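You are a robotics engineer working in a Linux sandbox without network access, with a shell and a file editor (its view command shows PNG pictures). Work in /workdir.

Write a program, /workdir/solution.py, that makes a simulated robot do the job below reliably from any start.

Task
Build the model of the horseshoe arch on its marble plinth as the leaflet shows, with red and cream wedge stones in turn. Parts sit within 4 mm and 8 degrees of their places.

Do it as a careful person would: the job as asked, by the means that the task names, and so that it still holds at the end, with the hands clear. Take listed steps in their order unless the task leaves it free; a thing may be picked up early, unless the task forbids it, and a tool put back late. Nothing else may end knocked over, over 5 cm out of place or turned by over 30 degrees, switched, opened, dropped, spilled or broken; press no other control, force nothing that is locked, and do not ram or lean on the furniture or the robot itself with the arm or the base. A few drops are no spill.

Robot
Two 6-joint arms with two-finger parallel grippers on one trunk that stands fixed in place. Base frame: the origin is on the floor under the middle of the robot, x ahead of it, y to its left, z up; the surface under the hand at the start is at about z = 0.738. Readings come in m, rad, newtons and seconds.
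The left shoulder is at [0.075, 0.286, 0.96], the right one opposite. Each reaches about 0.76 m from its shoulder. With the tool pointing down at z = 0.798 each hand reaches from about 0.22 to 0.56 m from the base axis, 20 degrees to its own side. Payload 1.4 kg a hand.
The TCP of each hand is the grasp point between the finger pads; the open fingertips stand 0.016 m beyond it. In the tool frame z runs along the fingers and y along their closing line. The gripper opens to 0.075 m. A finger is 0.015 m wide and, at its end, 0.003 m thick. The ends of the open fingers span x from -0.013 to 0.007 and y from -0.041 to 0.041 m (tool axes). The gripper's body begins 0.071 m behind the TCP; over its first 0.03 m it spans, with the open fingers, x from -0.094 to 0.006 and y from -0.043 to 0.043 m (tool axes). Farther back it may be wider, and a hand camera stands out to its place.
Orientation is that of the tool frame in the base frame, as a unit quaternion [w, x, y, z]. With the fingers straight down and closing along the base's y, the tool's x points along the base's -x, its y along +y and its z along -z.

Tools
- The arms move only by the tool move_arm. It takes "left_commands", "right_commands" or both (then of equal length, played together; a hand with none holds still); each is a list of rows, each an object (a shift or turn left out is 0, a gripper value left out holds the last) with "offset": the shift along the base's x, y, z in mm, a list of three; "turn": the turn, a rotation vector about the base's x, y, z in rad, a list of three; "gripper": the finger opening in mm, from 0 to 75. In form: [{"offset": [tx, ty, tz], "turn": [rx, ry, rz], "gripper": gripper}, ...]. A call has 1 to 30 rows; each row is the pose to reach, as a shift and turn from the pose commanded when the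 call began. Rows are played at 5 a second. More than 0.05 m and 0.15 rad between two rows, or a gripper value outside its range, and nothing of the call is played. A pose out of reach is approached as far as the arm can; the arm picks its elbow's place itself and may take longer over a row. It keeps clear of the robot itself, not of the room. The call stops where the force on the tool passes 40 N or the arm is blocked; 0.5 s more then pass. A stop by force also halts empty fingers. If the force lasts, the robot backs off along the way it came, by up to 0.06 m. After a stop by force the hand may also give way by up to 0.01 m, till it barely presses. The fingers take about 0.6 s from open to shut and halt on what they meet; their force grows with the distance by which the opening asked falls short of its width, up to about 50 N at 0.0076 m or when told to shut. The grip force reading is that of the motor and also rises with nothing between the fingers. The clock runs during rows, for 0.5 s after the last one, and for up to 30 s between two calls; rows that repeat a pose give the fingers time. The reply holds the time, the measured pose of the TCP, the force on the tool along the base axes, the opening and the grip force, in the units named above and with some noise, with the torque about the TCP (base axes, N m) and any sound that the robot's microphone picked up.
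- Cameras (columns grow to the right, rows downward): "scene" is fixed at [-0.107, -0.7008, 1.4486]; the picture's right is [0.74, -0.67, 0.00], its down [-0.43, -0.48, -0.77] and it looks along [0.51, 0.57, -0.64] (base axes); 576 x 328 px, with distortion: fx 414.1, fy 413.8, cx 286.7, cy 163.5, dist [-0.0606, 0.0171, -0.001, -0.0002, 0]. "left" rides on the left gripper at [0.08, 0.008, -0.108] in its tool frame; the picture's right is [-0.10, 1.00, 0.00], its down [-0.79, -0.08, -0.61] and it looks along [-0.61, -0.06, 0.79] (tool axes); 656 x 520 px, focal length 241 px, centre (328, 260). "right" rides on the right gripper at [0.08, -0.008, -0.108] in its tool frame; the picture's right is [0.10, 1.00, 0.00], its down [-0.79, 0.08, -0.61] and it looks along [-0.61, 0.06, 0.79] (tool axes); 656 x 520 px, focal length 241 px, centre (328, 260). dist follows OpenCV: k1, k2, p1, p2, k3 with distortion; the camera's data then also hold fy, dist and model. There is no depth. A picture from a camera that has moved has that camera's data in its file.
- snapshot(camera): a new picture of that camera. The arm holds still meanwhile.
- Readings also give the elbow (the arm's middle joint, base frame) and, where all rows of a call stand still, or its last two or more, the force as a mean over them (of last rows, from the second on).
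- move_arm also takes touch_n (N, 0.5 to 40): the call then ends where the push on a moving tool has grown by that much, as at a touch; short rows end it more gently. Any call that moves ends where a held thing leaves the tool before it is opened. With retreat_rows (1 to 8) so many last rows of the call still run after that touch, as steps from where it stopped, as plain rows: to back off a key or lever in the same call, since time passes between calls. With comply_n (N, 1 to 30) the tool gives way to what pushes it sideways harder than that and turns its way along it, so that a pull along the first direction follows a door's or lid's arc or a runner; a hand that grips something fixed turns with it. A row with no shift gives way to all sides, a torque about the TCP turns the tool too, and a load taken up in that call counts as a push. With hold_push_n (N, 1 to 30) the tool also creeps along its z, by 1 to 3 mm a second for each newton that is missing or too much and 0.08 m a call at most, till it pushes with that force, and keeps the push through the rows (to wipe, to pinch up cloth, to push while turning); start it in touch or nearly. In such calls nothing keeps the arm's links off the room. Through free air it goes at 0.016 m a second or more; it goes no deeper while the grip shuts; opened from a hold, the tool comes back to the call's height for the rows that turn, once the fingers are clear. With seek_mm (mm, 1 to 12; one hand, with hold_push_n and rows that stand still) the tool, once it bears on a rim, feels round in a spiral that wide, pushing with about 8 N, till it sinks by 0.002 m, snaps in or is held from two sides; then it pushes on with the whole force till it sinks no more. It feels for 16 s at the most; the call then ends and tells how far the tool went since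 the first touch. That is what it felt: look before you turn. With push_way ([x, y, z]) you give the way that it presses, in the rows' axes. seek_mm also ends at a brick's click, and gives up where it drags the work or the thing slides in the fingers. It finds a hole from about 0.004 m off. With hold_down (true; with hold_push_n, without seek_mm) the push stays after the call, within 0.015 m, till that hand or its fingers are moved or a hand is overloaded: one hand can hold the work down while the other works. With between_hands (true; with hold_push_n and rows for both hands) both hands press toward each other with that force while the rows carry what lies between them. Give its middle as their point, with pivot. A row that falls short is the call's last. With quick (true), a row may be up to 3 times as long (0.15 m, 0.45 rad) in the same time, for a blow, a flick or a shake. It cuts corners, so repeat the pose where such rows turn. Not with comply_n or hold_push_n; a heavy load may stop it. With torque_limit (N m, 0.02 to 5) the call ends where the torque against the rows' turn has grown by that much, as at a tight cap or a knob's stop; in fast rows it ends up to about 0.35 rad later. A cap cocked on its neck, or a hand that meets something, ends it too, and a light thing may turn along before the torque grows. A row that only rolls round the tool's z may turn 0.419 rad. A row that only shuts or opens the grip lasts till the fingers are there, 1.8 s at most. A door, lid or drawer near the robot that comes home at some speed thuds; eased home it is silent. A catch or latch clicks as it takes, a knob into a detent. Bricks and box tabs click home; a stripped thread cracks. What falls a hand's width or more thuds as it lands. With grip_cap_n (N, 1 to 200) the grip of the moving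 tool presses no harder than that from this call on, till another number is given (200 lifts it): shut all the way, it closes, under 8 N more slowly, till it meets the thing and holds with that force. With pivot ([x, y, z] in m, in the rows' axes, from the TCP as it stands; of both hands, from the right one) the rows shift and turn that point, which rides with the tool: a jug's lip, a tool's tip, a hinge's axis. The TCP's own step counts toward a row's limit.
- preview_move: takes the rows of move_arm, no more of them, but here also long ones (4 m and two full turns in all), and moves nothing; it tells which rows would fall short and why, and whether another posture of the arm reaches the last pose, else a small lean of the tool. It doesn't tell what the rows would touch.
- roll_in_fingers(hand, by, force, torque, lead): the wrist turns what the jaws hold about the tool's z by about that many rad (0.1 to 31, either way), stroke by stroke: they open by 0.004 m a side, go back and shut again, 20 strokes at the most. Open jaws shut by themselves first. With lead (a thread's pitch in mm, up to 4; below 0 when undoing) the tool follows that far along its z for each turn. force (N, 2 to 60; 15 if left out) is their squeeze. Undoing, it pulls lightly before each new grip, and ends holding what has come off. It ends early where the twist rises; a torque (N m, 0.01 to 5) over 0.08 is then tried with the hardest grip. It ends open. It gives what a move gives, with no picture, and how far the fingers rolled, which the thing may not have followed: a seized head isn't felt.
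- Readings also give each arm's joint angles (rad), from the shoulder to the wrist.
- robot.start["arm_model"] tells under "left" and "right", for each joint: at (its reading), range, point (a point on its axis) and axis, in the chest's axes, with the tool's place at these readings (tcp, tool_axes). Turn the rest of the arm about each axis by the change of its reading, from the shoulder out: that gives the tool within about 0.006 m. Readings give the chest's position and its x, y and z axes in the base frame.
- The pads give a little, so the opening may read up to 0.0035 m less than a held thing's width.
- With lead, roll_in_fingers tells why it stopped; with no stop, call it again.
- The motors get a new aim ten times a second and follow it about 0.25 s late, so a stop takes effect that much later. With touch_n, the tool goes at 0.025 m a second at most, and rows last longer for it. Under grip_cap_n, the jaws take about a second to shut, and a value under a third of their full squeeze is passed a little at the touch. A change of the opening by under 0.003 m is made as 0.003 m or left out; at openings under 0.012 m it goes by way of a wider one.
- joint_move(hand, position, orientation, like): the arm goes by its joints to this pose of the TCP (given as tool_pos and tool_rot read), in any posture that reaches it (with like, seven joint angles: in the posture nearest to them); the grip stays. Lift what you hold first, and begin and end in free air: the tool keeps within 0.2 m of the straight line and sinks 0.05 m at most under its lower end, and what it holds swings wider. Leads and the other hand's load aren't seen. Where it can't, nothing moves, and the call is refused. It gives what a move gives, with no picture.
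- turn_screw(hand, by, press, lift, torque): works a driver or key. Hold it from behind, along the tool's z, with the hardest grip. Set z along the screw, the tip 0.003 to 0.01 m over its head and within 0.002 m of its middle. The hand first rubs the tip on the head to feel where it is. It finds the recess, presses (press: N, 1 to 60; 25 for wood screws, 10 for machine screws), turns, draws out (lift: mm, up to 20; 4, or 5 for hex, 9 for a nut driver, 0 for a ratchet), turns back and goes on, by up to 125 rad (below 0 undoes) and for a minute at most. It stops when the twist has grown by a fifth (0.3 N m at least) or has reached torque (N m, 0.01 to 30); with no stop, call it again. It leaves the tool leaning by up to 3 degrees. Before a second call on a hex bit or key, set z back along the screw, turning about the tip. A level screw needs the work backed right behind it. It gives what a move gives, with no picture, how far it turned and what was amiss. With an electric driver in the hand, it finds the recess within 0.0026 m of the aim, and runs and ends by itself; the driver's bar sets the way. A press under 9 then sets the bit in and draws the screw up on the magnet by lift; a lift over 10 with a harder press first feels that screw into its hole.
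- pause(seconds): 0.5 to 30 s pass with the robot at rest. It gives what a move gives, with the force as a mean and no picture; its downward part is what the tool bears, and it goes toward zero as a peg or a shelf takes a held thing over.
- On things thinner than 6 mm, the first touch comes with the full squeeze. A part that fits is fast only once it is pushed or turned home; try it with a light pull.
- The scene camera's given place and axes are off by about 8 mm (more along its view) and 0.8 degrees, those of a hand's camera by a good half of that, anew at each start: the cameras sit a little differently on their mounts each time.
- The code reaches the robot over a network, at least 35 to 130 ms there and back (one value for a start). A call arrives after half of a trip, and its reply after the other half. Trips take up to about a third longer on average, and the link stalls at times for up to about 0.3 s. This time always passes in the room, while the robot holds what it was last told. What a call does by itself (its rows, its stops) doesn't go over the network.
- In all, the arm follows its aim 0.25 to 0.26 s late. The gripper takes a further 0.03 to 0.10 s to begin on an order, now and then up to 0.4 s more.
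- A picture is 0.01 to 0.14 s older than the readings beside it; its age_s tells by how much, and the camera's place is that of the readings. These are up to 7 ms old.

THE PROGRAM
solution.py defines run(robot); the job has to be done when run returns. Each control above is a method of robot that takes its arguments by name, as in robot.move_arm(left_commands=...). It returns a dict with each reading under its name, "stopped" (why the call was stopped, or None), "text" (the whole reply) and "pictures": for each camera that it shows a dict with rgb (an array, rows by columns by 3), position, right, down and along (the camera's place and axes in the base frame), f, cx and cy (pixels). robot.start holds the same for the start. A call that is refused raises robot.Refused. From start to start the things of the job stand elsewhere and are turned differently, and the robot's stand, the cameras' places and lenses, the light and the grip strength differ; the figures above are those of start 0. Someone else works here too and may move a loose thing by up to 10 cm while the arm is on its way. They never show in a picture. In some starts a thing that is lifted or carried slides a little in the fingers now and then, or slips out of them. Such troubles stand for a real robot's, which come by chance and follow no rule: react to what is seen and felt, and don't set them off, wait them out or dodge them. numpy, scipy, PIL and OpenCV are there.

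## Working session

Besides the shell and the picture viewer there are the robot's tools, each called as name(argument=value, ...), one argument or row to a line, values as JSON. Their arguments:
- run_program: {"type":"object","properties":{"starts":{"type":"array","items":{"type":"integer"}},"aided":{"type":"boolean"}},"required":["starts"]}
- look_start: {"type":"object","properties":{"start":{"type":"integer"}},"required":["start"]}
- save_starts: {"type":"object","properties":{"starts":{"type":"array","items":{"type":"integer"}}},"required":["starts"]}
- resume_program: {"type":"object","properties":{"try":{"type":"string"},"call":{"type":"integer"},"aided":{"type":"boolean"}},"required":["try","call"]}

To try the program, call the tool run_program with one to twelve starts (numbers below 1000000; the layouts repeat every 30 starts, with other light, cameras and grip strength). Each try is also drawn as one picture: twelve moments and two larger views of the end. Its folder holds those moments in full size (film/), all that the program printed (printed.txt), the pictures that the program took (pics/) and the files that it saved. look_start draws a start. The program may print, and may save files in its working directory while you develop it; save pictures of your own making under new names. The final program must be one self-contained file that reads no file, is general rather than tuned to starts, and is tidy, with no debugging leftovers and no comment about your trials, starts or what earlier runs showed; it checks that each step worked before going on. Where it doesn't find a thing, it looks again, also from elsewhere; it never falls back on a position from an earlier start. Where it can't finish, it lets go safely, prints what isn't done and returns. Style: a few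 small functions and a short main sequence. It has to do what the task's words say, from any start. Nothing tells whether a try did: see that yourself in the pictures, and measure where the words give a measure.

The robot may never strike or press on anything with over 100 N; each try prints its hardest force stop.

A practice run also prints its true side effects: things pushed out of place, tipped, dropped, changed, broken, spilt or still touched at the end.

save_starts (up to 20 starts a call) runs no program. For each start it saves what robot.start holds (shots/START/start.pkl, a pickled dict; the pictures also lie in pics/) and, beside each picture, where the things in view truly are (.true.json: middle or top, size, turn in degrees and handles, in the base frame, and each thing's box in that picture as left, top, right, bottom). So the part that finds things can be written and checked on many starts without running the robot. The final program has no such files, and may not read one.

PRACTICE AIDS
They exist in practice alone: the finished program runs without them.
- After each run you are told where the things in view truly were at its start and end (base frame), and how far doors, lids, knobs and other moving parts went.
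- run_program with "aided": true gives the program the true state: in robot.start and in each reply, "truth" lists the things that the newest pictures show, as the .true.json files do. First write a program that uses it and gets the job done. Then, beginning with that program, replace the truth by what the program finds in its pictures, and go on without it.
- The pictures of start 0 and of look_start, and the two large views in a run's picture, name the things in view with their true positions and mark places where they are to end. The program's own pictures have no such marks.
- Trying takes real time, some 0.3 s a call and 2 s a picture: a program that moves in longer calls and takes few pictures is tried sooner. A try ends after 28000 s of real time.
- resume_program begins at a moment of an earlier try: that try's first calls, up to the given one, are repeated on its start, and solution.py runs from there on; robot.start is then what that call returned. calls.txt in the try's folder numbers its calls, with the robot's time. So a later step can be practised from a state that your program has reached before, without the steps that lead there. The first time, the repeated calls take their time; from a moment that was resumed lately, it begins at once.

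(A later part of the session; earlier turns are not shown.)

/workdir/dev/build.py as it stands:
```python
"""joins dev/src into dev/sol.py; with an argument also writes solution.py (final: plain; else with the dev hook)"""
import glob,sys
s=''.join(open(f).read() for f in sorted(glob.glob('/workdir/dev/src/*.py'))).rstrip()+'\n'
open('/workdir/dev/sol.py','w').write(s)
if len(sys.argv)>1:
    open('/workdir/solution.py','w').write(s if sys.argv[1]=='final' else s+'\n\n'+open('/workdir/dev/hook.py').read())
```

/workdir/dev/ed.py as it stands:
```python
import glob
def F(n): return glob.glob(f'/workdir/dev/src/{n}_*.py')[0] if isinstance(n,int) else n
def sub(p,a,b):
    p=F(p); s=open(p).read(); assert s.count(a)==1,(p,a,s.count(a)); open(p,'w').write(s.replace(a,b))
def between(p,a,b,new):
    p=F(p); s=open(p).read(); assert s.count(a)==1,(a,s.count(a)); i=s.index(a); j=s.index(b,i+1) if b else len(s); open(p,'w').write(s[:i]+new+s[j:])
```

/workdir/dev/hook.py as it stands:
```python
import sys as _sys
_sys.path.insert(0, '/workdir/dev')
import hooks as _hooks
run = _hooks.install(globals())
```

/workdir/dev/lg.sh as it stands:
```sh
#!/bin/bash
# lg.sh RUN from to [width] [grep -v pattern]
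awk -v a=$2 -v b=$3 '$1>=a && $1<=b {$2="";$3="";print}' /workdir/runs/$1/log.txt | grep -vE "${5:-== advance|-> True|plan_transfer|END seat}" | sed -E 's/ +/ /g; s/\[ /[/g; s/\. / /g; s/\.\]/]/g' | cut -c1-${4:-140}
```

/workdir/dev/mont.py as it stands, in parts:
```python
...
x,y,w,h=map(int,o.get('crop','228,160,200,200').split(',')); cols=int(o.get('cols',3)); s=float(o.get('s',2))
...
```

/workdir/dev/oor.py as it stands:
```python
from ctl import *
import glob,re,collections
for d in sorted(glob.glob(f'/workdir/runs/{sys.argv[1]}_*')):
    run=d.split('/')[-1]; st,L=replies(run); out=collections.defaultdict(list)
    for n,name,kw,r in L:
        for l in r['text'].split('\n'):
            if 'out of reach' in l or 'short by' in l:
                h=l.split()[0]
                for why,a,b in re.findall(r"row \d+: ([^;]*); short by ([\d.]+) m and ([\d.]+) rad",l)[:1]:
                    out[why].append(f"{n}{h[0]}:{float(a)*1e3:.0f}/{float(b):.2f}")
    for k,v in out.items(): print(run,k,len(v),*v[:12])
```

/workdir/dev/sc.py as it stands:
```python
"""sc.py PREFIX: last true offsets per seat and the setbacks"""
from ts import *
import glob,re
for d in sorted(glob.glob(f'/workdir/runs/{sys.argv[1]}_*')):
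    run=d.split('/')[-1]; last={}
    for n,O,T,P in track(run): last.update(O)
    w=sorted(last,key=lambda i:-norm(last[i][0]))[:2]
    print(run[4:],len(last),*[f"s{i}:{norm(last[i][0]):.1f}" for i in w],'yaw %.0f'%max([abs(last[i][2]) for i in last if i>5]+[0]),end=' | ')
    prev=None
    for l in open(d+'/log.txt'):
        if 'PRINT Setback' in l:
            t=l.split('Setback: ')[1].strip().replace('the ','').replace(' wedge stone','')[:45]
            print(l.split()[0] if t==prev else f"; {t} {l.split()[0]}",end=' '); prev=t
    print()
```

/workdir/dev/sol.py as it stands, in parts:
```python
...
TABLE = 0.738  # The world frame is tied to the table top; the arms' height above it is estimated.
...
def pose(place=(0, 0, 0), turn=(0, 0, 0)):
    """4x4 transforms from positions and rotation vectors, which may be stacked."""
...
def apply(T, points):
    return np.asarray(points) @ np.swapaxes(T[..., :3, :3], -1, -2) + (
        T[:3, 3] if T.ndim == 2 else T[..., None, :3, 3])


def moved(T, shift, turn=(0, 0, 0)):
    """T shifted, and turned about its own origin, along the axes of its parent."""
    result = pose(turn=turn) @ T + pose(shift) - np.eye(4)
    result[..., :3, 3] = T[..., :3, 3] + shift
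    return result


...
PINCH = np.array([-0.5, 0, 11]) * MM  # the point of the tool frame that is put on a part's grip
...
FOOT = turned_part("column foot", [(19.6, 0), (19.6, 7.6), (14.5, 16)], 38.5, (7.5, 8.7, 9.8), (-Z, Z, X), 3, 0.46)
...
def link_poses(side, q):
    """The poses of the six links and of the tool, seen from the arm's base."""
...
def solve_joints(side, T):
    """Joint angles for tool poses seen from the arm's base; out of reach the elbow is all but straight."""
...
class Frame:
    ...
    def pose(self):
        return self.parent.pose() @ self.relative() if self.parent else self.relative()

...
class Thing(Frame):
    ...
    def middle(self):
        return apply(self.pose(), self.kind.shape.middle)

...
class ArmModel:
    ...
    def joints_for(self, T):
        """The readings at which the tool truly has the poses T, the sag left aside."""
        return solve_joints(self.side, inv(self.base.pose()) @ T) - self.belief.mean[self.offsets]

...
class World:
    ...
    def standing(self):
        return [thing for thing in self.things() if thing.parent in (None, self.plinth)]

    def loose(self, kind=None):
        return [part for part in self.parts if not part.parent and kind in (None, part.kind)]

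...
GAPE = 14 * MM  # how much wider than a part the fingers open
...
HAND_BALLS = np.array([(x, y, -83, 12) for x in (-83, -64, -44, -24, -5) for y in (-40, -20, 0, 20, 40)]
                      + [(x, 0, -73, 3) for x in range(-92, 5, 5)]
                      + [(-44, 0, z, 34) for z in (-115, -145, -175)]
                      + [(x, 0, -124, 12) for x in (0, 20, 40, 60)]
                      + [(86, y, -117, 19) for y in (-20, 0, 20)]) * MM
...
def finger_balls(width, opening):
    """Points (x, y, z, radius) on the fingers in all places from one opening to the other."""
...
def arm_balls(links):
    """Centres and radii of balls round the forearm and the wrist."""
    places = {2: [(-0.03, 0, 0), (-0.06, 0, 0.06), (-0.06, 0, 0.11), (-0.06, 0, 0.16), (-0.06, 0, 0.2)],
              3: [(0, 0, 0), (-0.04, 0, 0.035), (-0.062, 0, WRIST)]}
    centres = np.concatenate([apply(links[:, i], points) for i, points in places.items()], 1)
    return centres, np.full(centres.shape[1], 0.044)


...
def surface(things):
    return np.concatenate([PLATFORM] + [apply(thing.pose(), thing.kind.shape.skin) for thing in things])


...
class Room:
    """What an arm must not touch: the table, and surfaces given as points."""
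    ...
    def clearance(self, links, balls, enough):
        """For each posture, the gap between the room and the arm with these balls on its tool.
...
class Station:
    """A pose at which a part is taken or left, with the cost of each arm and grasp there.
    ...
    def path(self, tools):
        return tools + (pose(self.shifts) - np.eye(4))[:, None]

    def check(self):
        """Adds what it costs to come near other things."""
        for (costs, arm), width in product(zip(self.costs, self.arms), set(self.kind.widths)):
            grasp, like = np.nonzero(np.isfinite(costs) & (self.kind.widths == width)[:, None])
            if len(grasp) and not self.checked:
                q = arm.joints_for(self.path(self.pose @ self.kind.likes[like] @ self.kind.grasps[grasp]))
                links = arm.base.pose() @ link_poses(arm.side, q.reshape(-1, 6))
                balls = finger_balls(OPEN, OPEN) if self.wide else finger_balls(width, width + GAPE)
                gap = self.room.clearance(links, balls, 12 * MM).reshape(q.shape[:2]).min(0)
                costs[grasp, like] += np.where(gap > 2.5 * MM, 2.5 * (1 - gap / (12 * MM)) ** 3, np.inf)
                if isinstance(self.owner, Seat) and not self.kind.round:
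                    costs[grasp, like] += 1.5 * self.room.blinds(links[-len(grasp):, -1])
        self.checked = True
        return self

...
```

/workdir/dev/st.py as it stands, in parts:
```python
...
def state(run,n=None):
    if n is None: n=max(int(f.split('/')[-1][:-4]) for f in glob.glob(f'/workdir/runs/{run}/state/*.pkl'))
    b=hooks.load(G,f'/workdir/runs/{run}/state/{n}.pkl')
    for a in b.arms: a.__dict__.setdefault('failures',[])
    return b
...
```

run_program(
  starts=[73,74,75,76,77,78,79,80,81,82,83,84],
  aided=true,
)

```text
start 73: the program ran to its end; ended at 1340 s after 621 calls; force stops 0; side effects: none; picture: runs/021_start73/film.png
truly, at the start (base frame, m): marble plinth middle [0.517, -0.072, 0.826], turned -85.0 degrees; column foot middle [0.638, 0.109, 0.754], turned -142.0 degrees; column shaft middle [0.546, 0.121, 0.781], turned 10.0 degrees; column capital middle [0.576, 0.301, 0.758], turned 172.0 degrees; springer block middle [0.65, 0.348, 0.764], turned 144.0 degrees; column foot middle [0.55, -0.258, 0.754], turned 20.0 degrees; column shaft middle [0.417, -0.418, 0.781], turned 126.0 degrees; column capital middle [0.65, -0.249, 0.758], turned 33.0 degrees; springer block middle [0.546, -0.45, 0.764], turned 109.0 degrees; tympanum panel middle [0.368, 0.309, 0.79], turned -146.0 degrees; red wedge stone middle [0.38, 0.123, 0.759], turned -60.0 degrees; cream wedge stone middle [0.499, -0.325, 0.759], turned -103.0 degrees; red wedge stone middle [0.587, 0.215, 0.759], turned -56.0 degrees; cream wedge stone middle [0.472, -0.249, 0.759], turned -59.0 degrees; red wedge stone middle [0.405, -0.156, 0.759], turned -57.0 degrees; cream wedge stone middle [0.491, 0.142, 0.759], turned -78.0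 degrees
truly, at the end (base frame, m): marble plinth middle [0.481, -0.08, 0.826], turned -101.0 degrees; column foot middle [0.494, -0.009, 0.776], turned 153.0 degrees; column shaft middle [0.495, -0.009, 0.819], turned -62.0 degrees; column capital middle [0.494, -0.01, 0.866], turned 110.0 degrees; springer block middle [0.494, -0.014, 0.896], turned 79.0 degrees; column foot middle [0.468, -0.151, 0.776], turned 58.0 degrees; column shaft middle [0.467, -0.151, 0.819], turned 116.0 degrees; column capital middle [0.467, -0.151, 0.866], turned 13.0 degrees; springer block middle [0.468, -0.147, 0.896], turned -101.0 degrees; tympanum panel middle [0.481, -0.081, 0.931], turned -101.0 degrees; red wedge stone middle [0.481, -0.08, 0.988], turned -102.0 degrees; cream wedge stone middle [0.468, -0.144, 0.951], turned -102.0 degrees; red wedge stone middle [0.496, -0.008, 0.927], turned -102.0 degrees; cream wedge stone middle [0.493, -0.017, 0.951], turned 78.0 degrees; red wedge stone middle [0.49, -0.034, 0.97], turned 78.0 degrees; cream wedge stone middle [0.486, -0.055, 0.983], turned 78.0 degrees
0 setbacks; calls 621 pics 224 cpu 194 MB 212 real 1705; The arch is built.

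start 74: the program ran to its end; ended at 382 s after 161 calls; force stops 0; side effects: none; picture: runs/021_start74/film.png
truly, at the start (base frame, m): marble plinth middle [0.499, -0.003, 0.824], turned -130.0 degrees; column foot middle [0.658, 0.335, 0.752], turned -80.0 degrees; column shaft middle [0.59, 0.241, 0.779], turned -42.0 degrees; column capital middle [0.658, 0.03, 0.756], turned -142.0 degrees; springer block middle [0.76, 0.379, 0.762], turned -39.0 degrees; column foot middle [0.564, -0.103, 0.752], turned 109.0 degrees; column shaft middle [0.427, 0.054, 0.779], turned 73.0 degrees; column capital middle [0.303, -0.263, 0.756], turned 77.0 degrees; springer block middle [0.389, -0.33, 0.762], turned 117.0 degrees; tympanum panel middle [0.75, 0.219, 0.788], turned -20.0 degrees; red wedge stone middle [0.485, 0.239, 0.757], turned -106.0 degrees; cream wedge stone middle [0.287, 0.007, 0.757], turned -124.0 degrees; red wedge stone middle [0.7, 0.116, 0.757], turned -127.0 degrees; cream wedge stone middle [0.341, -0.112, 0.757], turned -111.0 degrees; red wedge stone middle [0.391, 0.007, 0.757], turned -126.0 degrees; cream wedge stone middle [0.527, 0.161, 0.757], turned -132.0 degrees
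truly, at the end (base frame, m): marble plinth middle [0.471, -0.018, 0.824], turned -129.0 degrees; column foot middle [0.658, 0.335, 0.752], turned -80.0 degrees; column shaft middle [0.59, 0.241, 0.779], turned -42.0 degrees; column capital middle [0.658, 0.03, 0.756], turned -142.0 degrees; springer block middle [0.76, 0.379, 0.762], turned -39.0 degrees; column foot middle [0.425, -0.073, 0.774], turned -101.0 degrees; column shaft middle [0.427, 0.054, 0.779], turned 73.0 degrees; column capital middle [0.303, -0.263, 0.756], turned 77.0 degrees; springer block middle [0.389, -0.33, 0.762], turned 117.0 degrees; tympanum panel middle [0.75, 0.219, 0.788], turned -20.0 degrees; red wedge stone middle [0.485, 0.239, 0.757], turned -106.0 degrees; cream wedge stone middle [0.287, 0.007, 0.757], turned -124.0 degrees; red wedge stone middle [0.7, 0.116, 0.757], turned -127.0 degrees; cream wedge stone middle [0.428, -0.234, 0.757], turned -90.0 degrees; red wedge stone middle [0.391, 0.007, 0.757], turned -126.0 degrees; cream wedge stone middle [0.527, 0.161, 0.757], turned -132.0 degrees
3 setbacks; calls 161 pics 60 cpu 70 MB 203 real 487; Not in place: column foot, column shaft, column shaft, column capital, column capital, springer block, springer block, tympanum panel, red wedge stone, red wedge stone, cream wedge stone, cream wedge stone, red wedge stone, red wedge stone, cream wedge stone, cream wedge stone, red wedge stone

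start 75: the program ran to its end; ended at 2090 s after 995 calls; force stops 0; side effects: none; picture: runs/021_start75/film.png
truly, at the start (base frame, m): marble plinth middle [0.458, 0.083, 0.824], turned -92.0 degrees; column foot middle [0.568, 0.014, 0.752], turned 1.0 degrees; column shaft middle [0.444, 0.284, 0.779], turned -168.0 degrees; column capital middle [0.602, 0.363, 0.757], turned 88.0 degrees; springer block middle [0.328, 0.411, 0.762], turned 85.0 degrees; column foot middle [0.345, 0.19, 0.752], turned 59.0 degrees; column shaft middle [0.454, -0.11, 0.779], turned 175.0 degrees; column capital middle [0.338, -0.297, 0.757], turned -51.0 degrees; springer block middle [0.47, -0.312, 0.762], turned 104.0 degrees; tympanum panel middle [0.567, 0.151, 0.789], turned 96.0 degrees; red wedge stone middle [0.335, 0.336, 0.757], turned -101.0 degrees; cream wedge stone middle [0.322, -0.038, 0.757], turned -71.0 degrees; red wedge stone middle [0.499, 0.388, 0.757], turned -62.0 degrees; cream wedge stone middle [0.408, -0.197, 0.757], turned -88.0 degrees; red wedge stone middle [0.302, 0.068, 0.757], turned -108.0 degrees; cream wedge stone middle [0.386, 0.3, 0.757], turned -91.0 degrees
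truly, at the end (base frame, m): marble plinth middle [0.458, 0.083, 0.824], turned -92.0 degrees; column foot middle [0.46, 0.155, 0.774], turned 24.0 degrees; column shaft middle [0.46, 0.155, 0.817], turned 157.0 degrees; column capital middle [0.46, 0.155, 0.864], turned 76.0 degrees; springer block middle [0.46, 0.151, 0.894], turned 88.0 degrees; column foot middle [0.456, 0.011, 0.774], turned 6.0 degrees; column shaft middle [0.455, 0.01, 0.817], turned -149.0 degrees; column capital middle [0.456, 0.01, 0.864], turned -24.0 degrees; springer block middle [0.456, 0.015, 0.894], turned -91.0 degrees; tympanum panel middle [0.457, 0.084, 0.929], turned 88.0 degrees; red wedge stone middle [0.461, 0.158, 0.925], turned -93.0 degrees; cream wedge stone middle [0.46, 0.148, 0.949], turned 88.0 degrees; red wedge stone middle [0.456, 0.035, 0.968], turned 88.0 degrees; cream wedge stone middle [0.458, 0.11, 0.981], turned 88.0 degrees; red wedge stone middle [0.454, 0.008, 0.925], turned -93.0 degrees; cream wedge stone middle [0.456, 0.018, 0.949], turned 88.0 degrees
2 setbacks; calls 995 pics 385 cpu 344 MB 223 real 2929; The arch is built.

start 76: the program ran to its end; ended at 1503 s after 616 calls; force stops 0; side effects: arch tympanum on the floor; picture: runs/021_start76/film.png
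truly, at the start (base frame, m): marble plinth middle [0.49, -0.047, 0.818], turned -89.0 degrees; column foot middle [0.59, 0.289, 0.746], turned -127.0 degrees; column shaft middle [0.641, 0.401, 0.773], turned -39.0 degrees; column capital middle [0.621, 0.026, 0.75], turned -26.0 degrees; springer block middle [0.475, 0.288, 0.756], turned 173.0 degrees; column foot middle [0.613, -0.159, 0.746], turned 127.0 degrees; column shaft middle [0.34, -0.323, 0.773], turned 121.0 degrees; column capital middle [0.411, -0.463, 0.75], turned -99.0 degrees; springer block middle [0.708, -0.326, 0.756], turned -140.0 degrees; tympanum panel middle [0.384, 0.244, 0.782], turned 75.0 degrees; red wedge stone middle [0.364, 0.093, 0.75], turned -64.0 degrees; cream wedge stone middle [0.453, -0.264, 0.75], turned -100.0 degrees; red wedge stone middle [0.619, 0.212, 0.75], turned -61.0 degrees; cream wedge stone middle [0.409, -0.351, 0.75], turned -99.0 degrees; red wedge stone middle [0.377, -0.102, 0.75], turned -83.0 degrees; cream wedge stone middle [0.511, 0.174, 0.75], turned -109.0 degrees
truly, at the end (base frame, m): marble plinth middle [0.49, -0.047, 0.818], turned -89.0 degrees; column shaft middle [0.489, 0.025, 0.811], turned -47.0 degrees; column capital middle [0.489, 0.025, 0.858], turned -25.0 degrees; springer block middle [0.489, 0.021, 0.888], turned 91.0 degrees; column foot middle [0.492, -0.119, 0.768], turned 141.0 degrees; column shaft middle [0.491, -0.119, 0.811], turned 159.0 degrees; column capital middle [0.491, -0.119, 0.858], turned -13.0 degrees; springer block middle [0.492, -0.115, 0.888], turned -89.0 degrees; tympanum panel middle [0.815, 0.67, 0.016], turned -119.0 degrees; cream wedge stone middle [0.453, -0.264, 0.75], turned -100.0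 degrees; red wedge stone middle [0.619, 0.212, 0.75], turned -61.0 degrees; cream wedge stone middle [0.409, -0.351, 0.75], turned -99.0 degrees; red wedge stone middle [0.377, -0.102, 0.75], turned -83.0 degrees; cream wedge stone middle [0.511, 0.174, 0.75], turned -109.0 degrees; red wedge stone middle [0.56, -0.284, 0.75], turned -90.0 degrees; red wedge stone middle [0.353, -0.252, 0.75], turned -112.0 degrees
10 setbacks; calls 616 pics 226 cpu 404 MB 216 real 1729; Not in place: tympanum panel, red wedge stone, red wedge stone, cream wedge stone, cream wedge stone, red wedge stone, red wedge stone, cream wedge stone, cream wedge stone, red wedge stone

start 77: the program ran to its end; ended at 190 s after 79 calls; force stops 0; side effects: none; picture: runs/021_start77/film.png
truly, at the start (base frame, m): marble plinth middle [0.483, 0.025, 0.824], turned 83.0 degrees; column foot middle [0.579, 0.054, 0.752], turned 171.0 degrees; column shaft middle [0.645, 0.382, 0.779], turned -96.0 degrees; column capital middle [0.537, 0.29, 0.756], turned 6.0 degrees; springer block middle [0.626, 0.461, 0.762], turned -11.0 degrees; column foot middle [0.693, -0.285, 0.752], turned 124.0 degrees; column shaft middle [0.532, -0.15, 0.779], turned -5.0 degrees; column capital middle [0.339, -0.362, 0.756], turned -148.0 degrees; springer block middle [0.446, -0.425, 0.762], turned -23.0 degrees; tympanum panel middle [0.434, 0.475, 0.789], turned -165.0 degrees; red wedge stone middle [0.426, 0.286, 0.757], turned -85.0 degrees; cream wedge stone middle [0.47, -0.181, 0.757], turned -108.0 degrees; red wedge stone middle [0.553, 0.215, 0.757], turned -122.0 degrees; cream wedge stone middle [0.382, -0.279, 0.757], turned -103.0 degrees; red wedge stone middle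 [0.363, -0.011, 0.757], turned -64.0 degrees; cream wedge stone middle [0.423, 0.21, 0.757], turned -122.0 degrees
truly, at the end (base frame, m): marble plinth middle [0.462, 0.009, 0.824], turned 78.0 degrees; column foot middle [0.477, 0.08, 0.774], turned 160.0 degrees; column shaft middle [0.645, 0.382, 0.779], turned -96.0 degrees; column capital middle [0.537, 0.29, 0.756], turned 6.0 degrees; springer block middle [0.626, 0.461, 0.762], turned -11.0 degrees; column foot middle [0.693, -0.285, 0.752], turned 124.0 degrees; column shaft middle [0.532, -0.15, 0.779], turned -5.0 degrees; column capital middle [0.339, -0.362, 0.756], turned -148.0 degrees; springer block middle [0.446, -0.425, 0.762], turned -23.0 degrees; tympanum panel middle [0.434, 0.475, 0.789], turned -165.0 degrees; red wedge stone middle [0.426, 0.286, 0.757], turned -85.0 degrees; cream wedge stone middle [0.47, -0.181, 0.757], turned -108.0 degrees; red wedge stone middle [0.553, 0.215, 0.757], turned -122.0 degrees; cream wedge stone middle [0.382, -0.279, 0.757], turned -103.0 degrees; red wedge stone middle [0.363, -0.011, 0.757], turned -64.0 degrees; cream wedge stone middle [0.423, 0.21, 0.757], turned -122.0 degrees
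0 setbacks; calls 79 pics 28 cpu 45 MB 201 real 298; Not in place: column foot, column shaft, column shaft, column capital, column capital, springer block, springer block, tympanum panel, red wedge stone, red wedge stone, cream wedge stone, cream wedge stone, red wedge stone, red wedge stone, cream wedge stone, cream wedge stone, red wedge stone

start 78: the program ran to its end; ended at 2711 s after 1255 calls; force stops 0; side effects: none; picture: runs/021_start78/film.png
truly, at the start (base frame, m): marble plinth middle [0.459, -0.007, 0.813], turned -99.0 degrees; column foot middle [0.58, 0.029, 0.741], turned 165.0 degrees; column shaft middle [0.553, -0.119, 0.768], turned 130.0 degrees; column capital middle [0.551, 0.377, 0.745], turned 1.0 degrees; springer block middle [0.736, 0.256, 0.751], turned 142.0 degrees; column foot middle [0.566, -0.282, 0.741], turned -88.0 degrees; column shaft middle [0.605, -0.216, 0.768], turned -23.0 degrees; column capital middle [0.526, -0.438, 0.745], turned 33.0 degrees; springer block middle [0.471, -0.223, 0.751], turned 104.0 degrees; tympanum panel middle [0.426, 0.305, 0.777], turned 17.0 degrees; red wedge stone middle [0.321, 0.182, 0.746], turned -94.0 degrees; cream wedge stone middle [0.322, -0.132, 0.746], turned -117.0 degrees; red wedge stone middle [0.532, 0.227, 0.746], turned -92.0 degrees; cream wedge stone middle [0.49, -0.337, 0.746], turned -129.0 degrees; red wedge stone middle [0.317, -0.064, 0.746], turned -94.0 degrees; cream wedge stone middle [0.389, 0.193, 0.746], turned -67.0 degrees
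truly, at the end (base frame, m): marble plinth middle [0.459, -0.007, 0.813], turned -99.0 degrees; column foot middle [0.471, 0.064, 0.763], turned 106.0 degrees; column shaft middle [0.448, -0.079, 0.806], turned -170.0 degrees; column capital middle [0.471, 0.064, 0.853], turned 16.0 degrees; springer block middle [0.449, -0.075, 0.883], turned -99.0 degrees; column foot middle [0.449, -0.078, 0.763], turned -69.0 degrees; column shaft middle [0.47, 0.064, 0.806], turned 143.0 degrees; column capital middle [0.448, -0.079, 0.853], turned 102.0 degrees; springer block middle [0.47, 0.06, 0.883], turned 81.0 degrees; tympanum panel middle [0.459, -0.007, 0.918], turned -99.0 degrees; red wedge stone middle [0.472, 0.068, 0.914], turned -99.0 degrees; cream wedge stone middle [0.455, -0.032, 0.97], turned -99.0 degrees; red wedge stone middle [0.452, -0.054, 0.957], turned 80.0 degrees; cream wedge stone middle [0.449, -0.071, 0.938], turned -100.0 degrees; red wedge stone middle [0.447, -0.081, 0.914], turned -100.0 degrees; cream wedge stone middle [0.464, 0.02, 0.97], turned -99.0 degrees
10 setbacks; calls 1255 pics 491 cpu 456 MB 222 real 4053; The arch is built.

start 79: the program ran to its end; ended at 1487 s after 644 calls; force stops 0; side effects: none; picture: runs/021_start79/film.png
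truly, at the start (base frame, m): marble plinth middle [0.47, 0.053, 0.826], turned -82.0 degrees; column foot middle [0.435, 0.401, 0.754], turned -45.0 degrees; column shaft middle [0.569, 0.147, 0.781], turned 94.0 degrees; column capital middle [0.327, 0.364, 0.759], turned 33.0 degrees; springer block middle [0.54, 0.404, 0.764], turned 6.0 degrees; column foot middle [0.378, -0.314, 0.754], turned -42.0 degrees; column shaft middle [0.591, -0.257, 0.781], turned 165.0 degrees; column capital middle [0.365, -0.086, 0.759], turned -125.0 degrees; tympanum panel middle [0.686, 0.51, 0.791], turned -40.0 degrees; red wedge stone middle [0.35, 0.208, 0.759], turned -102.0 degrees; cream wedge stone middle [0.512, -0.178, 0.759], turned -75.0 degrees; red wedge stone middle [0.529, 0.346, 0.759], turned -101.0 degrees; cream wedge stone middle [0.412, -0.217, 0.759], turned -99.0 degrees; red wedge stone middle [0.359, 0.009, 0.759], turned -73.0 degrees; cream wedge stone middle [0.451, 0.261, 0.759], turned -93.0 degrees; red wedge stone middle [0.567, -0.183, 0.759], turned -96.0 degrees
truly, at the end (base frame, m): marble plinth middle [0.47, 0.053, 0.826], turned -82.0 degrees; column foot middle [0.46, 0.125, 0.776], turned -81.0 degrees; column shaft middle [0.459, 0.125, 0.819], turned 119.0 degrees; column capital middle [0.459, 0.125, 0.866], turned 70.0 degrees; springer block middle [0.479, -0.014, 0.896], turned -83.0 degrees; column foot middle [0.48, -0.019, 0.776], turned 114.0 degrees; column shaft middle [0.48, -0.018, 0.819], turned -169.0 degrees; column capital middle [0.479, -0.018, 0.866], turned -130.0 degrees; springer block middle [0.46, 0.121, 0.896], turned 98.0 degrees; tympanum panel middle [0.469, 0.053, 0.931], turned -82.0 degrees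; red wedge stone middle [0.458, 0.126, 0.927], turned -82.0 degrees; cream wedge stone middle [0.465, 0.078, 0.983], turned 98.0 degrees; red wedge stone middle [0.469, 0.053, 0.988], turned 98.0 degrees; cream wedge stone middle [0.473, 0.028, 0.983], turned 98.0 degrees; red wedge stone middle [0.476, 0.006, 0.97], turned -82.0 degrees; cream wedge stone middle [0.46, 0.117, 0.951], turned -82.0 degrees
5 setbacks; calls 644 pics 243 cpu 254 MB 224 real 1902; The arch is built.

start 80: the program ran to its end; ended at 380 s after 159 calls; force stops 0; side effects: none; picture: runs/021_start80/film.png
truly, at the start (base frame, m): marble plinth middle [0.474, -0.055, 0.828], turned -94.0 degrees; column foot middle [0.288, -0.106, 0.756], turned -61.0 degrees; column shaft middle [0.491, 0.166, 0.783], turned 149.0 degrees; column capital middle [0.456, 0.353, 0.761], turned 163.0 degrees; springer block middle [0.445, 0.425, 0.766], turned -152.0 degrees; column foot middle [0.289, -0.418, 0.756], turned -165.0 degrees; column shaft middle [0.379, -0.167, 0.783], turned 2.0 degrees; column capital middle [0.433, -0.412, 0.761], turned 7.0 degrees; springer block middle [0.596, -0.456, 0.766], turned -18.0 degrees; tympanum panel middle [0.39, 0.212, 0.793], turned -2.0 degrees; red wedge stone middle [0.338, 0.106, 0.761], turned -99.0 degrees; cream wedge stone middle [0.393, -0.25, 0.761], turned -65.0 degrees; red wedge stone middle [0.591, 0.202, 0.761], turned -62.0 degrees; cream wedge stone middle [0.366, -0.334, 0.761], turned -116.0 degrees; red wedge stone middle [0.353, -0.087, 0.761], turned -82.0 degrees; cream wedge stone middle [0.395, 0.084, 0.761], turned -89.0 degrees
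truly, at the end (base frame, m): marble plinth middle [0.474, -0.055, 0.828], turned -94.0 degrees; column foot middle [0.293, -0.103, 0.756], turned -61.0 degrees; column shaft middle [0.491, 0.166, 0.783], turned 149.0 degrees; column capital middle [0.456, 0.353, 0.761], turned 163.0 degrees; springer block middle [0.445, 0.425, 0.766], turned -152.0 degrees; column foot middle [0.47, -0.127, 0.778], turned -139.0 degrees; column shaft middle [0.379, -0.167, 0.783], turned 2.0 degrees; column capital middle [0.433, -0.412, 0.761], turned 7.0 degrees; springer block middle [0.596, -0.456, 0.766], turned -18.0 degrees; tympanum panel middle [0.39, 0.212, 0.793], turned -2.0 degrees; red wedge stone middle [0.338, 0.106, 0.761], turned -99.0 degrees; cream wedge stone middle [0.393, -0.25, 0.761], turned -65.0 degrees; red wedge stone middle [0.591, 0.202, 0.761], turned -62.0 degrees; cream wedge stone middle [0.366, -0.334, 0.761], turned -116.0 degrees; red wedge stone middle [0.353, -0.085, 0.761], turned -82.0 degrees; cream wedge stone middle [0.395, 0.084, 0.761], turned -89.0 degrees
9 setbacks; calls 159 pics 64 cpu 76 MB 212 real 488; Not in place: column foot, column shaft, column shaft, column capital, column capital, springer block, springer block, tympanum panel, red wedge stone, red wedge stone, cream wedge stone, cream wedge stone, red wedge stone, red wedge stone, cream wedge stone, cream wedge stone, red wedge stone

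start 81: the program ran to its end; ended at 3747 s after 1672 calls; force stops 0; side effects: none; picture: runs/021_start81/film.png
truly, at the start (base frame, m): marble plinth middle [0.496, -0.044, 0.815], turned -101.0 degrees; column foot middle [0.416, 0.283, 0.743], turned -69.0 degrees; column shaft middle [0.526, 0.35, 0.77], turned -64.0 degrees; column capital middle [0.429, 0.183, 0.747], turned -64.0 degrees; springer block middle [0.713, 0.264, 0.753], turned -145.0 degrees; column foot middle [0.37, -0.399, 0.743], turned -61.0 degrees; column shaft middle [0.591, -0.063, 0.77], turned -122.0 degrees; column capital middle [0.633, -0.336, 0.747], turned -171.0 degrees; springer block middle [0.474, -0.29, 0.753], turned 59.0 degrees; tympanum panel middle [0.533, 0.288, 0.779], turned 173.0 degrees; red wedge stone middle [0.34, 0.152, 0.748], turned -100.0 degrees; cream wedge stone middle [0.417, -0.24, 0.748], turned -104.0 degrees; red wedge stone middle [0.582, 0.222, 0.748], turned -89.0 degrees; cream wedge stone middle [0.456, -0.398, 0.748], turned -124.0 degrees; red wedge stone middle [0.34, -0.099, 0.748], turned -94.0 degrees; cream wedge stone middle [0.4, 0.105, 0.748], turned -126.0 degrees
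truly, at the end (base frame, m): marble plinth middle [0.496, -0.044, 0.815], turned -101.0 degrees; column foot middle [0.51, 0.027, 0.765], turned -88.0 degrees; column shaft middle [0.51, 0.027, 0.808], turned -115.0 degrees; red wedge stone middle [0.491, 0.176, 0.748], turned -92.0 degrees; cream wedge stone middle [0.456, -0.398, 0.748], turned -124.0 degrees; cream wedge stone middle [0.4, 0.105, 0.748], turned -126.0 degrees; red wedge stone middle [0.576, -0.299, 0.748], turned -88.0 degrees; arch leaflet middle [0.758, -0.009, 0.868], turned -88.0 degrees
0 setbacks; calls 1672 pics 579 cpu 1273 MB 216 real 4806; Not in place: red wedge stone, cream wedge stone, cream wedge stone, red wedge stone

start 82: the program ran to its end; ended at 1164 s after 543 calls; force stops 0; side effects: none; picture: runs/021_start82/film.png
truly, at the start (base frame, m): marble plinth middle [0.476, 0.008, 0.819], turned -86.0 degrees; column foot middle [0.605, 0.139, 0.747], turned -124.0 degrees; column shaft middle [0.475, 0.489, 0.774], turned -159.0 degrees; column capital middle [0.627, 0.432, 0.751], turned 61.0 degrees; springer block middle [0.468, 0.362, 0.757], turned 2.0 degrees; column foot middle [0.603, 0.007, 0.747], turned -14.0 degrees; column shaft middle [0.666, -0.254, 0.774], turned -137.0 degrees; column capital middle [0.474, -0.354, 0.751], turned 91.0 degrees; springer block middle [0.589, -0.367, 0.757], turned 2.0 degrees; tympanum panel middle [0.364, 0.316, 0.783], turned -116.0 degrees; red wedge stone middle [0.335, 0.104, 0.752], turned -83.0 degrees; cream wedge stone middle [0.468, -0.217, 0.752], turned -85.0 degrees; red wedge stone middle [0.528, 0.276, 0.752], turned -58.0 degrees; cream wedge stone middle [0.522, -0.181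, 0.752], turned -93.0 degrees; red wedge stone middle [0.358, -0.088, 0.752], turned -117.0 degrees; cream wedge stone middle [0.489, 0.2, 0.752], turned -98.0 degrees
truly, at the end (base frame, m): marble plinth middle [0.476, 0.008, 0.819], turned -86.0 degrees; column foot middle [0.471, 0.08, 0.769], turned 180.0 degrees; column shaft middle [0.471, 0.08, 0.812], turned 173.0 degrees; column capital middle [0.47, 0.08, 0.859], turned 20.0 degrees; springer block middle [0.481, -0.06, 0.889], turned -85.0 degrees; column foot middle [0.481, -0.064, 0.769], turned 32.0 degrees; column shaft middle [0.482, -0.064, 0.812], turned -96.0 degrees; column capital middle [0.482, -0.064, 0.859], turned 138.0 degrees; springer block middle [0.47, 0.075, 0.889], turned 94.0 degrees; tympanum panel middle [0.475, 0.008, 0.923], turned 95.0 degrees; red wedge stone middle [0.469, 0.081, 0.92], turned -85.0 degrees; cream wedge stone middle [0.473, 0.033, 0.976], turned 95.0 degrees; red wedge stone middle [0.475, 0.008, 0.98], turned 95.0 degrees; cream wedge stone middle [0.481, -0.056, 0.943], turned -86.0 degrees; red wedge stone middle [0.479, -0.04, 0.963], turned -86.0 degrees; cream wedge stone middle [0.477, -0.018, 0.976], turned 94.0 degrees
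2 setbacks; calls 543 pics 214 cpu 180 MB 200 real 1634; The arch is built.

start 83: the program ran to its end; ended at 1722 s after 766 calls; force stops 0; side effects: none; picture: runs/021_start83/film.png
truly, at the start (base frame, m): marble plinth middle [0.458, 0.052, 0.812], turned -90.0 degrees; column foot middle [0.35, 0.177, 0.74], turned -170.0 degrees; column shaft middle [0.548, 0.119, 0.767], turned 108.0 degrees; column capital middle [0.232, 0.393, 0.745], turned 74.0 degrees; springer block middle [0.54, 0.412, 0.75], turned 134.0 degrees; column foot middle [0.489, -0.138, 0.74], turned -86.0 degrees; column shaft middle [0.482, -0.31, 0.767], turned 77.0 degrees; column capital middle [0.329, -0.091, 0.745], turned -59.0 degrees; springer block middle [0.546, -0.325, 0.75], turned -57.0 degrees; tympanum panel middle [0.379, 0.36, 0.777], turned -170.0 degrees; red wedge stone middle [0.289, 0.272, 0.745], turned -93.0 degrees; cream wedge stone middle [0.392, -0.169, 0.745], turned -69.0 degrees; red wedge stone middle [0.49, 0.242, 0.745], turned -54.0 degrees; cream wedge stone middle [0.291, -0.25, 0.745], turned -75.0 degrees; red wedge stone middle [0.295, 0.011, 0.745], turned -85.0 degrees; cream wedge stone middle [0.358, 0.261, 0.745], turned -127.0 degrees
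truly, at the end (base frame, m): marble plinth middle [0.458, 0.052, 0.812], turned -90.0 degrees; column foot middle [0.458, 0.124, 0.762], turned -151.0 degrees; column shaft middle [0.458, 0.124, 0.805], turned 98.0 degrees; column capital middle [0.458, -0.02, 0.852], turned -60.0 degrees; springer block middle [0.458, 0.12, 0.882], turned 90.0 degrees; column foot middle [0.458, -0.02, 0.762], turned -89.0 degrees; column shaft middle [0.458, -0.02, 0.805], turned 127.0 degrees; column capital middle [0.458, 0.123, 0.852], turned -26.0 degrees; springer block middle [0.457, -0.016, 0.882], turned -90.0 degrees; tympanum panel middle [0.458, 0.051, 0.917], turned 90.0 degrees; red wedge stone middle [0.457, 0.125, 0.913], turned -90.0 degrees; cream wedge stone middle [0.458, 0.025, 0.969], turned -90.0 degrees; red wedge stone middle [0.458, 0.099, 0.956], turned -90.0 degrees; cream wedge stone middle [0.458, 0.077, 0.969], turned 90.0 degrees; red wedge stone middle [0.458, 0.003, 0.956], turned -90.0 degrees; cream wedge stone middle [0.457, -0.015, 0.937], turned 89.0 degrees
7 setbacks; calls 766 pics 294 cpu 303 MB 205 real 2423; The arch is built.

start 84: the program ran to its end; ended at 1211 s after 534 calls; force stops 0; side effects: none; picture: runs/021_start84/film.png
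truly, at the start (base frame, m): marble plinth middle [0.483, -0.076, 0.81], turned -84.0 degrees; column foot middle [0.373, 0.273, 0.738], turned -141.0 degrees; column shaft middle [0.443, 0.221, 0.765], turned 25.0 degrees; column capital middle [0.572, 0.123, 0.742], turned 116.0 degrees; springer block middle [0.361, 0.363, 0.748], turned 26.0 degrees; column foot middle [0.434, -0.449, 0.738], turned -145.0 degrees; column shaft middle [0.511, -0.253, 0.765], turned 77.0 degrees; column capital middle [0.624, -0.403, 0.742], turned -141.0 degrees; springer block middle [0.423, -0.534, 0.748], turned -116.0 degrees; tympanum panel middle [0.264, 0.313, 0.774], turned 84.0 degrees; red wedge stone middle [0.414, 0.111, 0.743], turned -112.0 degrees; cream wedge stone middle [0.375, -0.226, 0.743], turned -58.0 degrees; red wedge stone middle [0.474, 0.148, 0.743], turned -70.0 degrees; cream wedge stone middle [0.411, -0.362, 0.743], turned -122.0 degrees; red wedge stone middle [0.381, -0.065, 0.743], turned -87.0 degrees; cream wedge stone middle [0.294, 0.049, 0.743], turned -113.0 degrees
truly, at the end (base frame, m): marble plinth middle [0.464, -0.06, 0.81], turned -90.0 degrees; column foot middle [0.464, 0.012, 0.76], turned -136.0 degrees; column shaft middle [0.463, 0.013, 0.803], turned 1.0 degrees; column capital middle [0.463, 0.013, 0.85], turned 98.0 degrees; springer block middle [0.463, 0.008, 0.88], turned 91.0 degrees; column foot middle [0.464, -0.132, 0.76], turned 78.0 degrees; column shaft middle [0.465, -0.132, 0.803], turned 67.0 degrees; column capital middle [0.464, -0.132, 0.85], turned -111.0 degrees; springer block middle [0.465, -0.128, 0.88], turned -89.0 degrees; tympanum panel middle [0.464, -0.06, 0.915], turned 90.0 degrees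; red wedge stone middle [0.464, -0.107, 0.954], turned 90.0 degrees; cream wedge stone middle [0.463, 0.004, 0.935], turned 90.0 degrees; red wedge stone middle [0.464, 0.014, 0.911], turned -90.0 degrees; cream wedge stone middle [0.464, -0.124, 0.935], turned -90.0 degrees; red wedge stone middle [0.464, -0.06, 0.972], turned 90.0 degrees; cream wedge stone middle [0.463, -0.034, 0.967], turned -90.0 degrees
2 setbacks; calls 534 pics 198 cpu 213 MB 210 real 1514; The arch is built.
```

```bash
cd /workdir/dev && export OMP_NUM_THREADS=1 && python sc.py 021 | cut -c1-420; ./lg.sh 021_start77 60 99 150 'END seat|pic' | tail -22
```

```text
start73 16 s11:1.3 s10:1.3 yaw 1 | 
start74 1 s0:1.2 yaw 0 | ; hand does not get to its place 58 87 99 
start75 15 s9:2.6 s10:2.2 yaw 1 | ; column foot is not where it was 57 ; cream is not on its seat 614 
start76 8 s6:1.0 s0:0.7 yaw 0 | ; tympanum panel slipped out of fingers 217 ; a tympanum panel was not found 264 308 352 396 440 484 528 572 616 
start77 1 s1:0.6 yaw 0 | 
start78 18 s10:3.4 s16:2.2 yaw 1 | ; column foot did not go in 69 85 97 109 121 133 145 159 ; cream is not on its seat 706 874 
start79 15 s10:2.1 s16:1.5 yaw 1 | ; column shaft slipped out of fingers 78 ; column capital slipped out of fingers 164 ; springer block is not where it was 236 ; red slipped out of fingers 322 566 
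start80 1 s0:1.0 yaw 0 | ; hand does not get to its place 38 75 87 99 111 123 135 147 159 
start81 12 s10:1.5 s11:1.3 yaw 0 | 
start82 15 s10:2.0 s7:1.3 yaw 1 | ; column foot did not go in 46 58 
start83 17 s11:3.0 s15:1.7 yaw 1 | ; hand does not get to its place 148 ; arm fell short 150 ; red is not where it was 453 459 461 ; red is not on its seat 603 ; red is not where it was 710 
start84 15 s3:1.4 s5:1.4 yaw 1 | ; column foot is not where it was 67 ; red slipped out of fingers 483 
64 == advance
64 plan_transfer [left right] [foot[579 61]] [seat0 seat1]
64 -> [[St(foot [579 61 775]) St(foot [478 84 760])] [180]]
64 place St(foot [478 84 760]) 180 left tilt 30 grip [0 -0 7.5] w38 cost 3.4 q [12 55 81 44 58 91]
70 advance_to left [0 0 130] [0 0 1000] 0.0035
72 -> True
72 advance_to left [0 0 2] [0 0 1000] 0.004
74 -> True
79 == advance
79 inspect []
79 arch
79 plan_transfer [left right] [foot[701 -276]] [seat0]
79 -> [[] []]
79 make_room foot[701 -276]
79 blockers [left right] foot[701 -276]
79 -> []
79 -> False
79 PRINT Not in place: column foot, column shaft, column shaft, column capital, column capital, springer block, springer block, tympanum panel, red we
```

```bash
cd /workdir/dev && export OMP_NUM_THREADS=1 && cat mont.py && cat > t77.py <<'E'
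from st import *
b=state('021_start77'); w=b.world
print('leaflet',w.leaflet.pose()[:3,3]*1e3,np.degrees(np.arctan2(*w.leaflet.pose()[1::-1,0])))
p=w.loose(FOOT)[0]; print(apply(inv(w.leaflet.pose()),p.middle())*1e3)
arm=b.arms[1]
room=Room(surface(t for t in w.standing() if t is not p))
s=Station(FOOT,p.pose(),b.arms,room,owner=p)
g,l=np.nonzero(np.isfinite(s.costs[1]))
T=p.pose()@FOOT.likes[l]@FOOT.grasps[g]
print(len(g))
gaps=[]
for sh in s.shifts:
    q=arm.joints_for(moved(T,sh)); gaps.append(room.clearance(arm.base.pose()@link_poses(arm.side,q),finger_balls(.0385,.0385+GAPE),.012))
gaps=np.array(gaps).T*1e3
for i in np.argsort(-gaps[:,1])[:12]: print(round(np.degrees(np.arccos(-T[i,2,2]))),gaps[i],np.degrees(q[i]).round(),s.costs[1][g[i],l[i]])
E
python t77.py; python - <<'E'
import cv2,glob
f=sorted(glob.glob('/workdir/runs/021_start77/film/*.png')); print(f[-3:])
im=cv2.imread(f[0]); print(im.shape); cv2.imwrite('/workdir/tmp/m.png',im)
E
```

```text
"""mont.py RUN pics... [crop=x,y,w,h] [raw] [cols=n] [s=scale]-> tmp/m.png"""
import sys,cv2,numpy as np,glob
run=sys.argv[1]; a=sys.argv[2:]; o=dict(x.split('=') for x in a if '=' in x)
x,y,w,h=map(int,o.get('crop','228,160,200,200').split(',')); cols=int(o.get('cols',3)); s=float(o.get('s',2))
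ims=[]
for n in [int(v) for v in a if v.isdigit()]:
    if 'raw' in a:
        f=[f for f in sorted(glob.glob(f'/workdir/runs/{run}/pics/*.png')) if not f.split('/')[-1].startswith('000')][n-1]
        im=cv2.imread(f)[y:y+h,x:x+w]
    else: im=cv2.imread(f'/workdir/runs/{run}/ov/{n:03d}.jpg')[2*y:2*(y+h),2*x:2*(x+w)]
    im=cv2.resize(im,(int(w*s),int(h*s)),interpolation=cv2.INTER_CUBIC); cv2.putText(im,str(n),(3,14),0,.5,(255,255,0)); ims.append(im)
cols=min(cols,len(ims)); ims+=[0*ims[0]]*(-len(ims)%cols)
cv2.imwrite('/workdir/tmp/m.png',np.vstack([np.hstack(ims[i:i+cols]) for i in range(0,len(ims),cols)]))
leaflet [780.2   0.7 738.1] -5.357851614388877
[ -53.  -282.7    8.2]
138
78 [0. 0.] [  2.  71.  88. -52.  94.   3.] 2.2682488
78 [0. 0.] [ -3.  71.  86. -50.  74.  -1.] 2.2691872
78 [0. 0.] [ -7.  74.  79. -43.  55.  -6.] 2.277396
78 [0. 0.] [-11.  78.  66. -29.  38. -14.] 2.319353
78 [0. 0.] [-13.  89.  37.   2.  22. -29.] 3.061753
78 [0. 0.] [ 14.  81.  59. -22. 148.  23.] 2.3667073
78 [0. 0.] [ 11.  75.  76. -40. 131.  13.] 2.2851143
78 [0. 0.] [  7.  72.  85. -49. 113.   8.] 2.2705975
72 [0. 0.] [  2.  68.  86. -42.  93.   4.] 2.1572468
72 [0. 0.] [ -3.  69.  85. -40.  75.  -3.] 2.1591654
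72 [0. 0.] [ -7.  71.  78. -32.  57. -10.] 2.170632
72 [0. 0.] [-10.  76.  64. -16.  40. -20.] 2.219329
['/workdir/runs/021_start77/film/09_154s.png', '/workdir/runs/021_start77/film/10_175s.png', '/workdir/runs/021_start77/film/11_190s.png']
(400, 640, 3)
```

View /workdir/tmp/m.png

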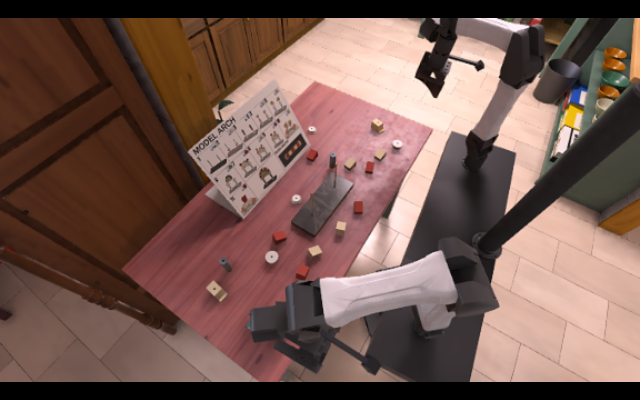

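```bash
cd /workdir/dev && export OMP_NUM_THREADS=1 && cat >> t77.py <<'E'
print()
for i in np.flatnonzero(-T[:,2,2]>.62):
    L=arm.base.pose()@link_poses(arm.side,q[i]); out=[]
    for name,(c,r) in dict(arm=(arm_balls(L[None])[0][0],arm_balls(L[None])[1]),hand=(apply(L[-1],HAND_BALLS[:,:3]),HAND_BALLS[:,3]),fing=(apply(L[-1],finger_balls(.0385,.0525)[:,:3]),finger_balls(.0385,.0525)[:,3])).items():
        out+=[name,'%.1f'%((room.tree.query(c)[0]-r).min()*1e3),'h%.1f'%((c[:,2]-TABLE-r).min()*1e3)]
    print(round(np.degrees(np.arccos(-T[i,2,2]))),'%.1f'%((apply(T[i],PINCH)[2]-TABLE)*1e3),*out)
print(w.belief.mean[arm.offsets]*1e3)
E
python t77.py | tail -n +16 | awk 'NR<14 || /^\[/'
```

```text
48 7.5 arm 94.2 h152.9 hand 47.2 h9.4 fing 38.4 h-12.6
48 7.5 arm 108.8 h152.3 hand 56.7 h9.0 fing 44.1 h-13.0
48 7.5 arm 120.5 h149.4 hand 67.1 h8.5 fing 47.3 h-12.4
48 7.5 arm 55.5 h147.8 hand 23.5 h8.8 fing 15.2 h-10.2
48 7.5 arm 76.4 h151.6 hand 39.8 h9.5 fing 26.0 h-11.2
42 7.5 arm 81.8 h158.4 hand 40.8 h26.7 fing 38.6 h-10.6
42 7.5 arm 95.2 h157.7 hand 47.5 h26.4 fing 39.2 h-11.1
42 7.5 arm 105.7 h154.8 hand 56.5 h25.8 fing 38.5 h-10.7
42 7.5 arm 65.4 h157.0 hand 37.4 h26.8 fing 26.8 h-9.5
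48 8.7 arm 94.6 h154.1 hand 47.5 h10.6 fing 38.7 h-11.4
48 8.7 arm 109.2 h153.5 hand 57.1 h10.2 fing 44.3 h-11.8
48 8.7 arm 120.8 h150.6 hand 67.2 h9.7 fing 47.5 h-11.2
[ 14.   -2.8   4.7 -78.   -3.6 -43.9]
```

```bash
cd /workdir/dev && export OMP_NUM_THREADS=1 && python - <<'E'
from ed import *
sub(50,'''                q = arm.joints_for(self.path(self.pose @ self.kind.likes[like] @ self.kind.grasps[grasp]))
                links = arm.base.pose() @ link_poses(arm.side, q.reshape(-1, 6))
''','''                tools = self.path(self.pose @ self.kind.likes[like] @ self.kind.grasps[grasp])
                q = solve_joints(arm.side, inv(arm.base.pose()) @ tools)
                links = arm.base.pose() @ link_poses(arm.side, q.reshape(-1, 6))
''')
E
python build.py; ./lg.sh 021_start80 24 39 170; ./lg.sh 021_start80 60 76 170 | tail -7; python oor.py 021 | cut -c1-250
```

```text
25 pic11 l off [-0.8 0.8 0.4] [-5 -6 -2] w75.0 n18 mar 0.61/0.2 spr 0.80/1.0 cap 0.85/1.0
25 draw_plinth_near
25 plan_stand [left right]
25 -> [475 -53 738]
25 fetch_shut_in
25 -> [[St(foot [288 -106 738]) St(foot [479 19 760])] [4]]
25 pick St(foot [288 -106 738]) 4 left tilt 24 grip [0 0 7.5] w38 cost 1.7 q [75 53 84 40 112 -93]
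28 pic12 l off [10.4 4.3 7.6] [-27 3 56] w53.0 n18 mar 0.37/0.2 foo 0.89/1.0 red 0.60/1.0
31 pic13 l off [9.8 5.6 46 ] [-24 4 55] w53.0 n18 mar 0.39/0.2 foo 0.87/1.0 red 0.66/1.0
33 pic14 l off [9 6.1 45 ] [-19 9 49] w53.0 n18 mar 0.38/0.2 foo 0.86/1.0 red 0.63/1.0
35 pic15 l off [9.6 5.2 46.5] [-22 6 50] w53.0 n18 mar 0.40/0.2 foo 0.87/1.0 red 0.60/1.0
37 pic16 l off [9.5 5.6 46.2] [-20 7 49] w53.0 n18 mar 0.40/0.2 foo 0.86/1.0 red 0.66/1.0
38 !! SETBACK the hand does not get to its place
38 PRINT Setback: the hand does not get to its place
38 -> [[St(foot [292 -419 738]) St(foot [471 -125 760])] [244]]
38 pick St(foot [292 -419 738]) 244 right tilt 24 grip [0 0 8.7] w38 cost 1.7 q [-50 32 130 30 68 67]
70 pic27 l off [8.7 6 8.3] [-18 -4 51] w53.0 n18 mar 0.65/0.1 foo 0.60/1.0 red 0.58/1.0
72 pic28 l off [8.4 4.7 9.2] [-17 -4 49] w53.0 n18 mar 0.67/0.1 foo 0.64/1.0 red 0.62/1.0
74 pic29 l off [8.8 7.2 4.4] [-8 -0 51] w53.0 n18 mar 0.68/0.1 foo 0.61/1.0 red 0.57/1.0
75 !! SETBACK the hand does not get to its place
75 PRINT Setback: the hand does not get to its place
75 -> [[St(foot [288 -106 738]) St(foot [479 19 760])] [52]]
75 pick St(foot [288 -106 738]) 52 left tilt 48 grip [0 0 7.5] w38 cost 1.8 q [60 36 126 -31 86 -2]
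021_start80 the arm would meet the robot's body 6 27l:9/0.04 30l:7/0.00 32l:4/0.02 34l:3/0.02 36l:3/0.02 38l:4/0.00
021_start83 the arm would meet the robot's body 1 140l:5/0.02
021_start83 joint 4 at its end (1 is at the shoulder) 2 149l:10/0.07 150l:19/0.02
```

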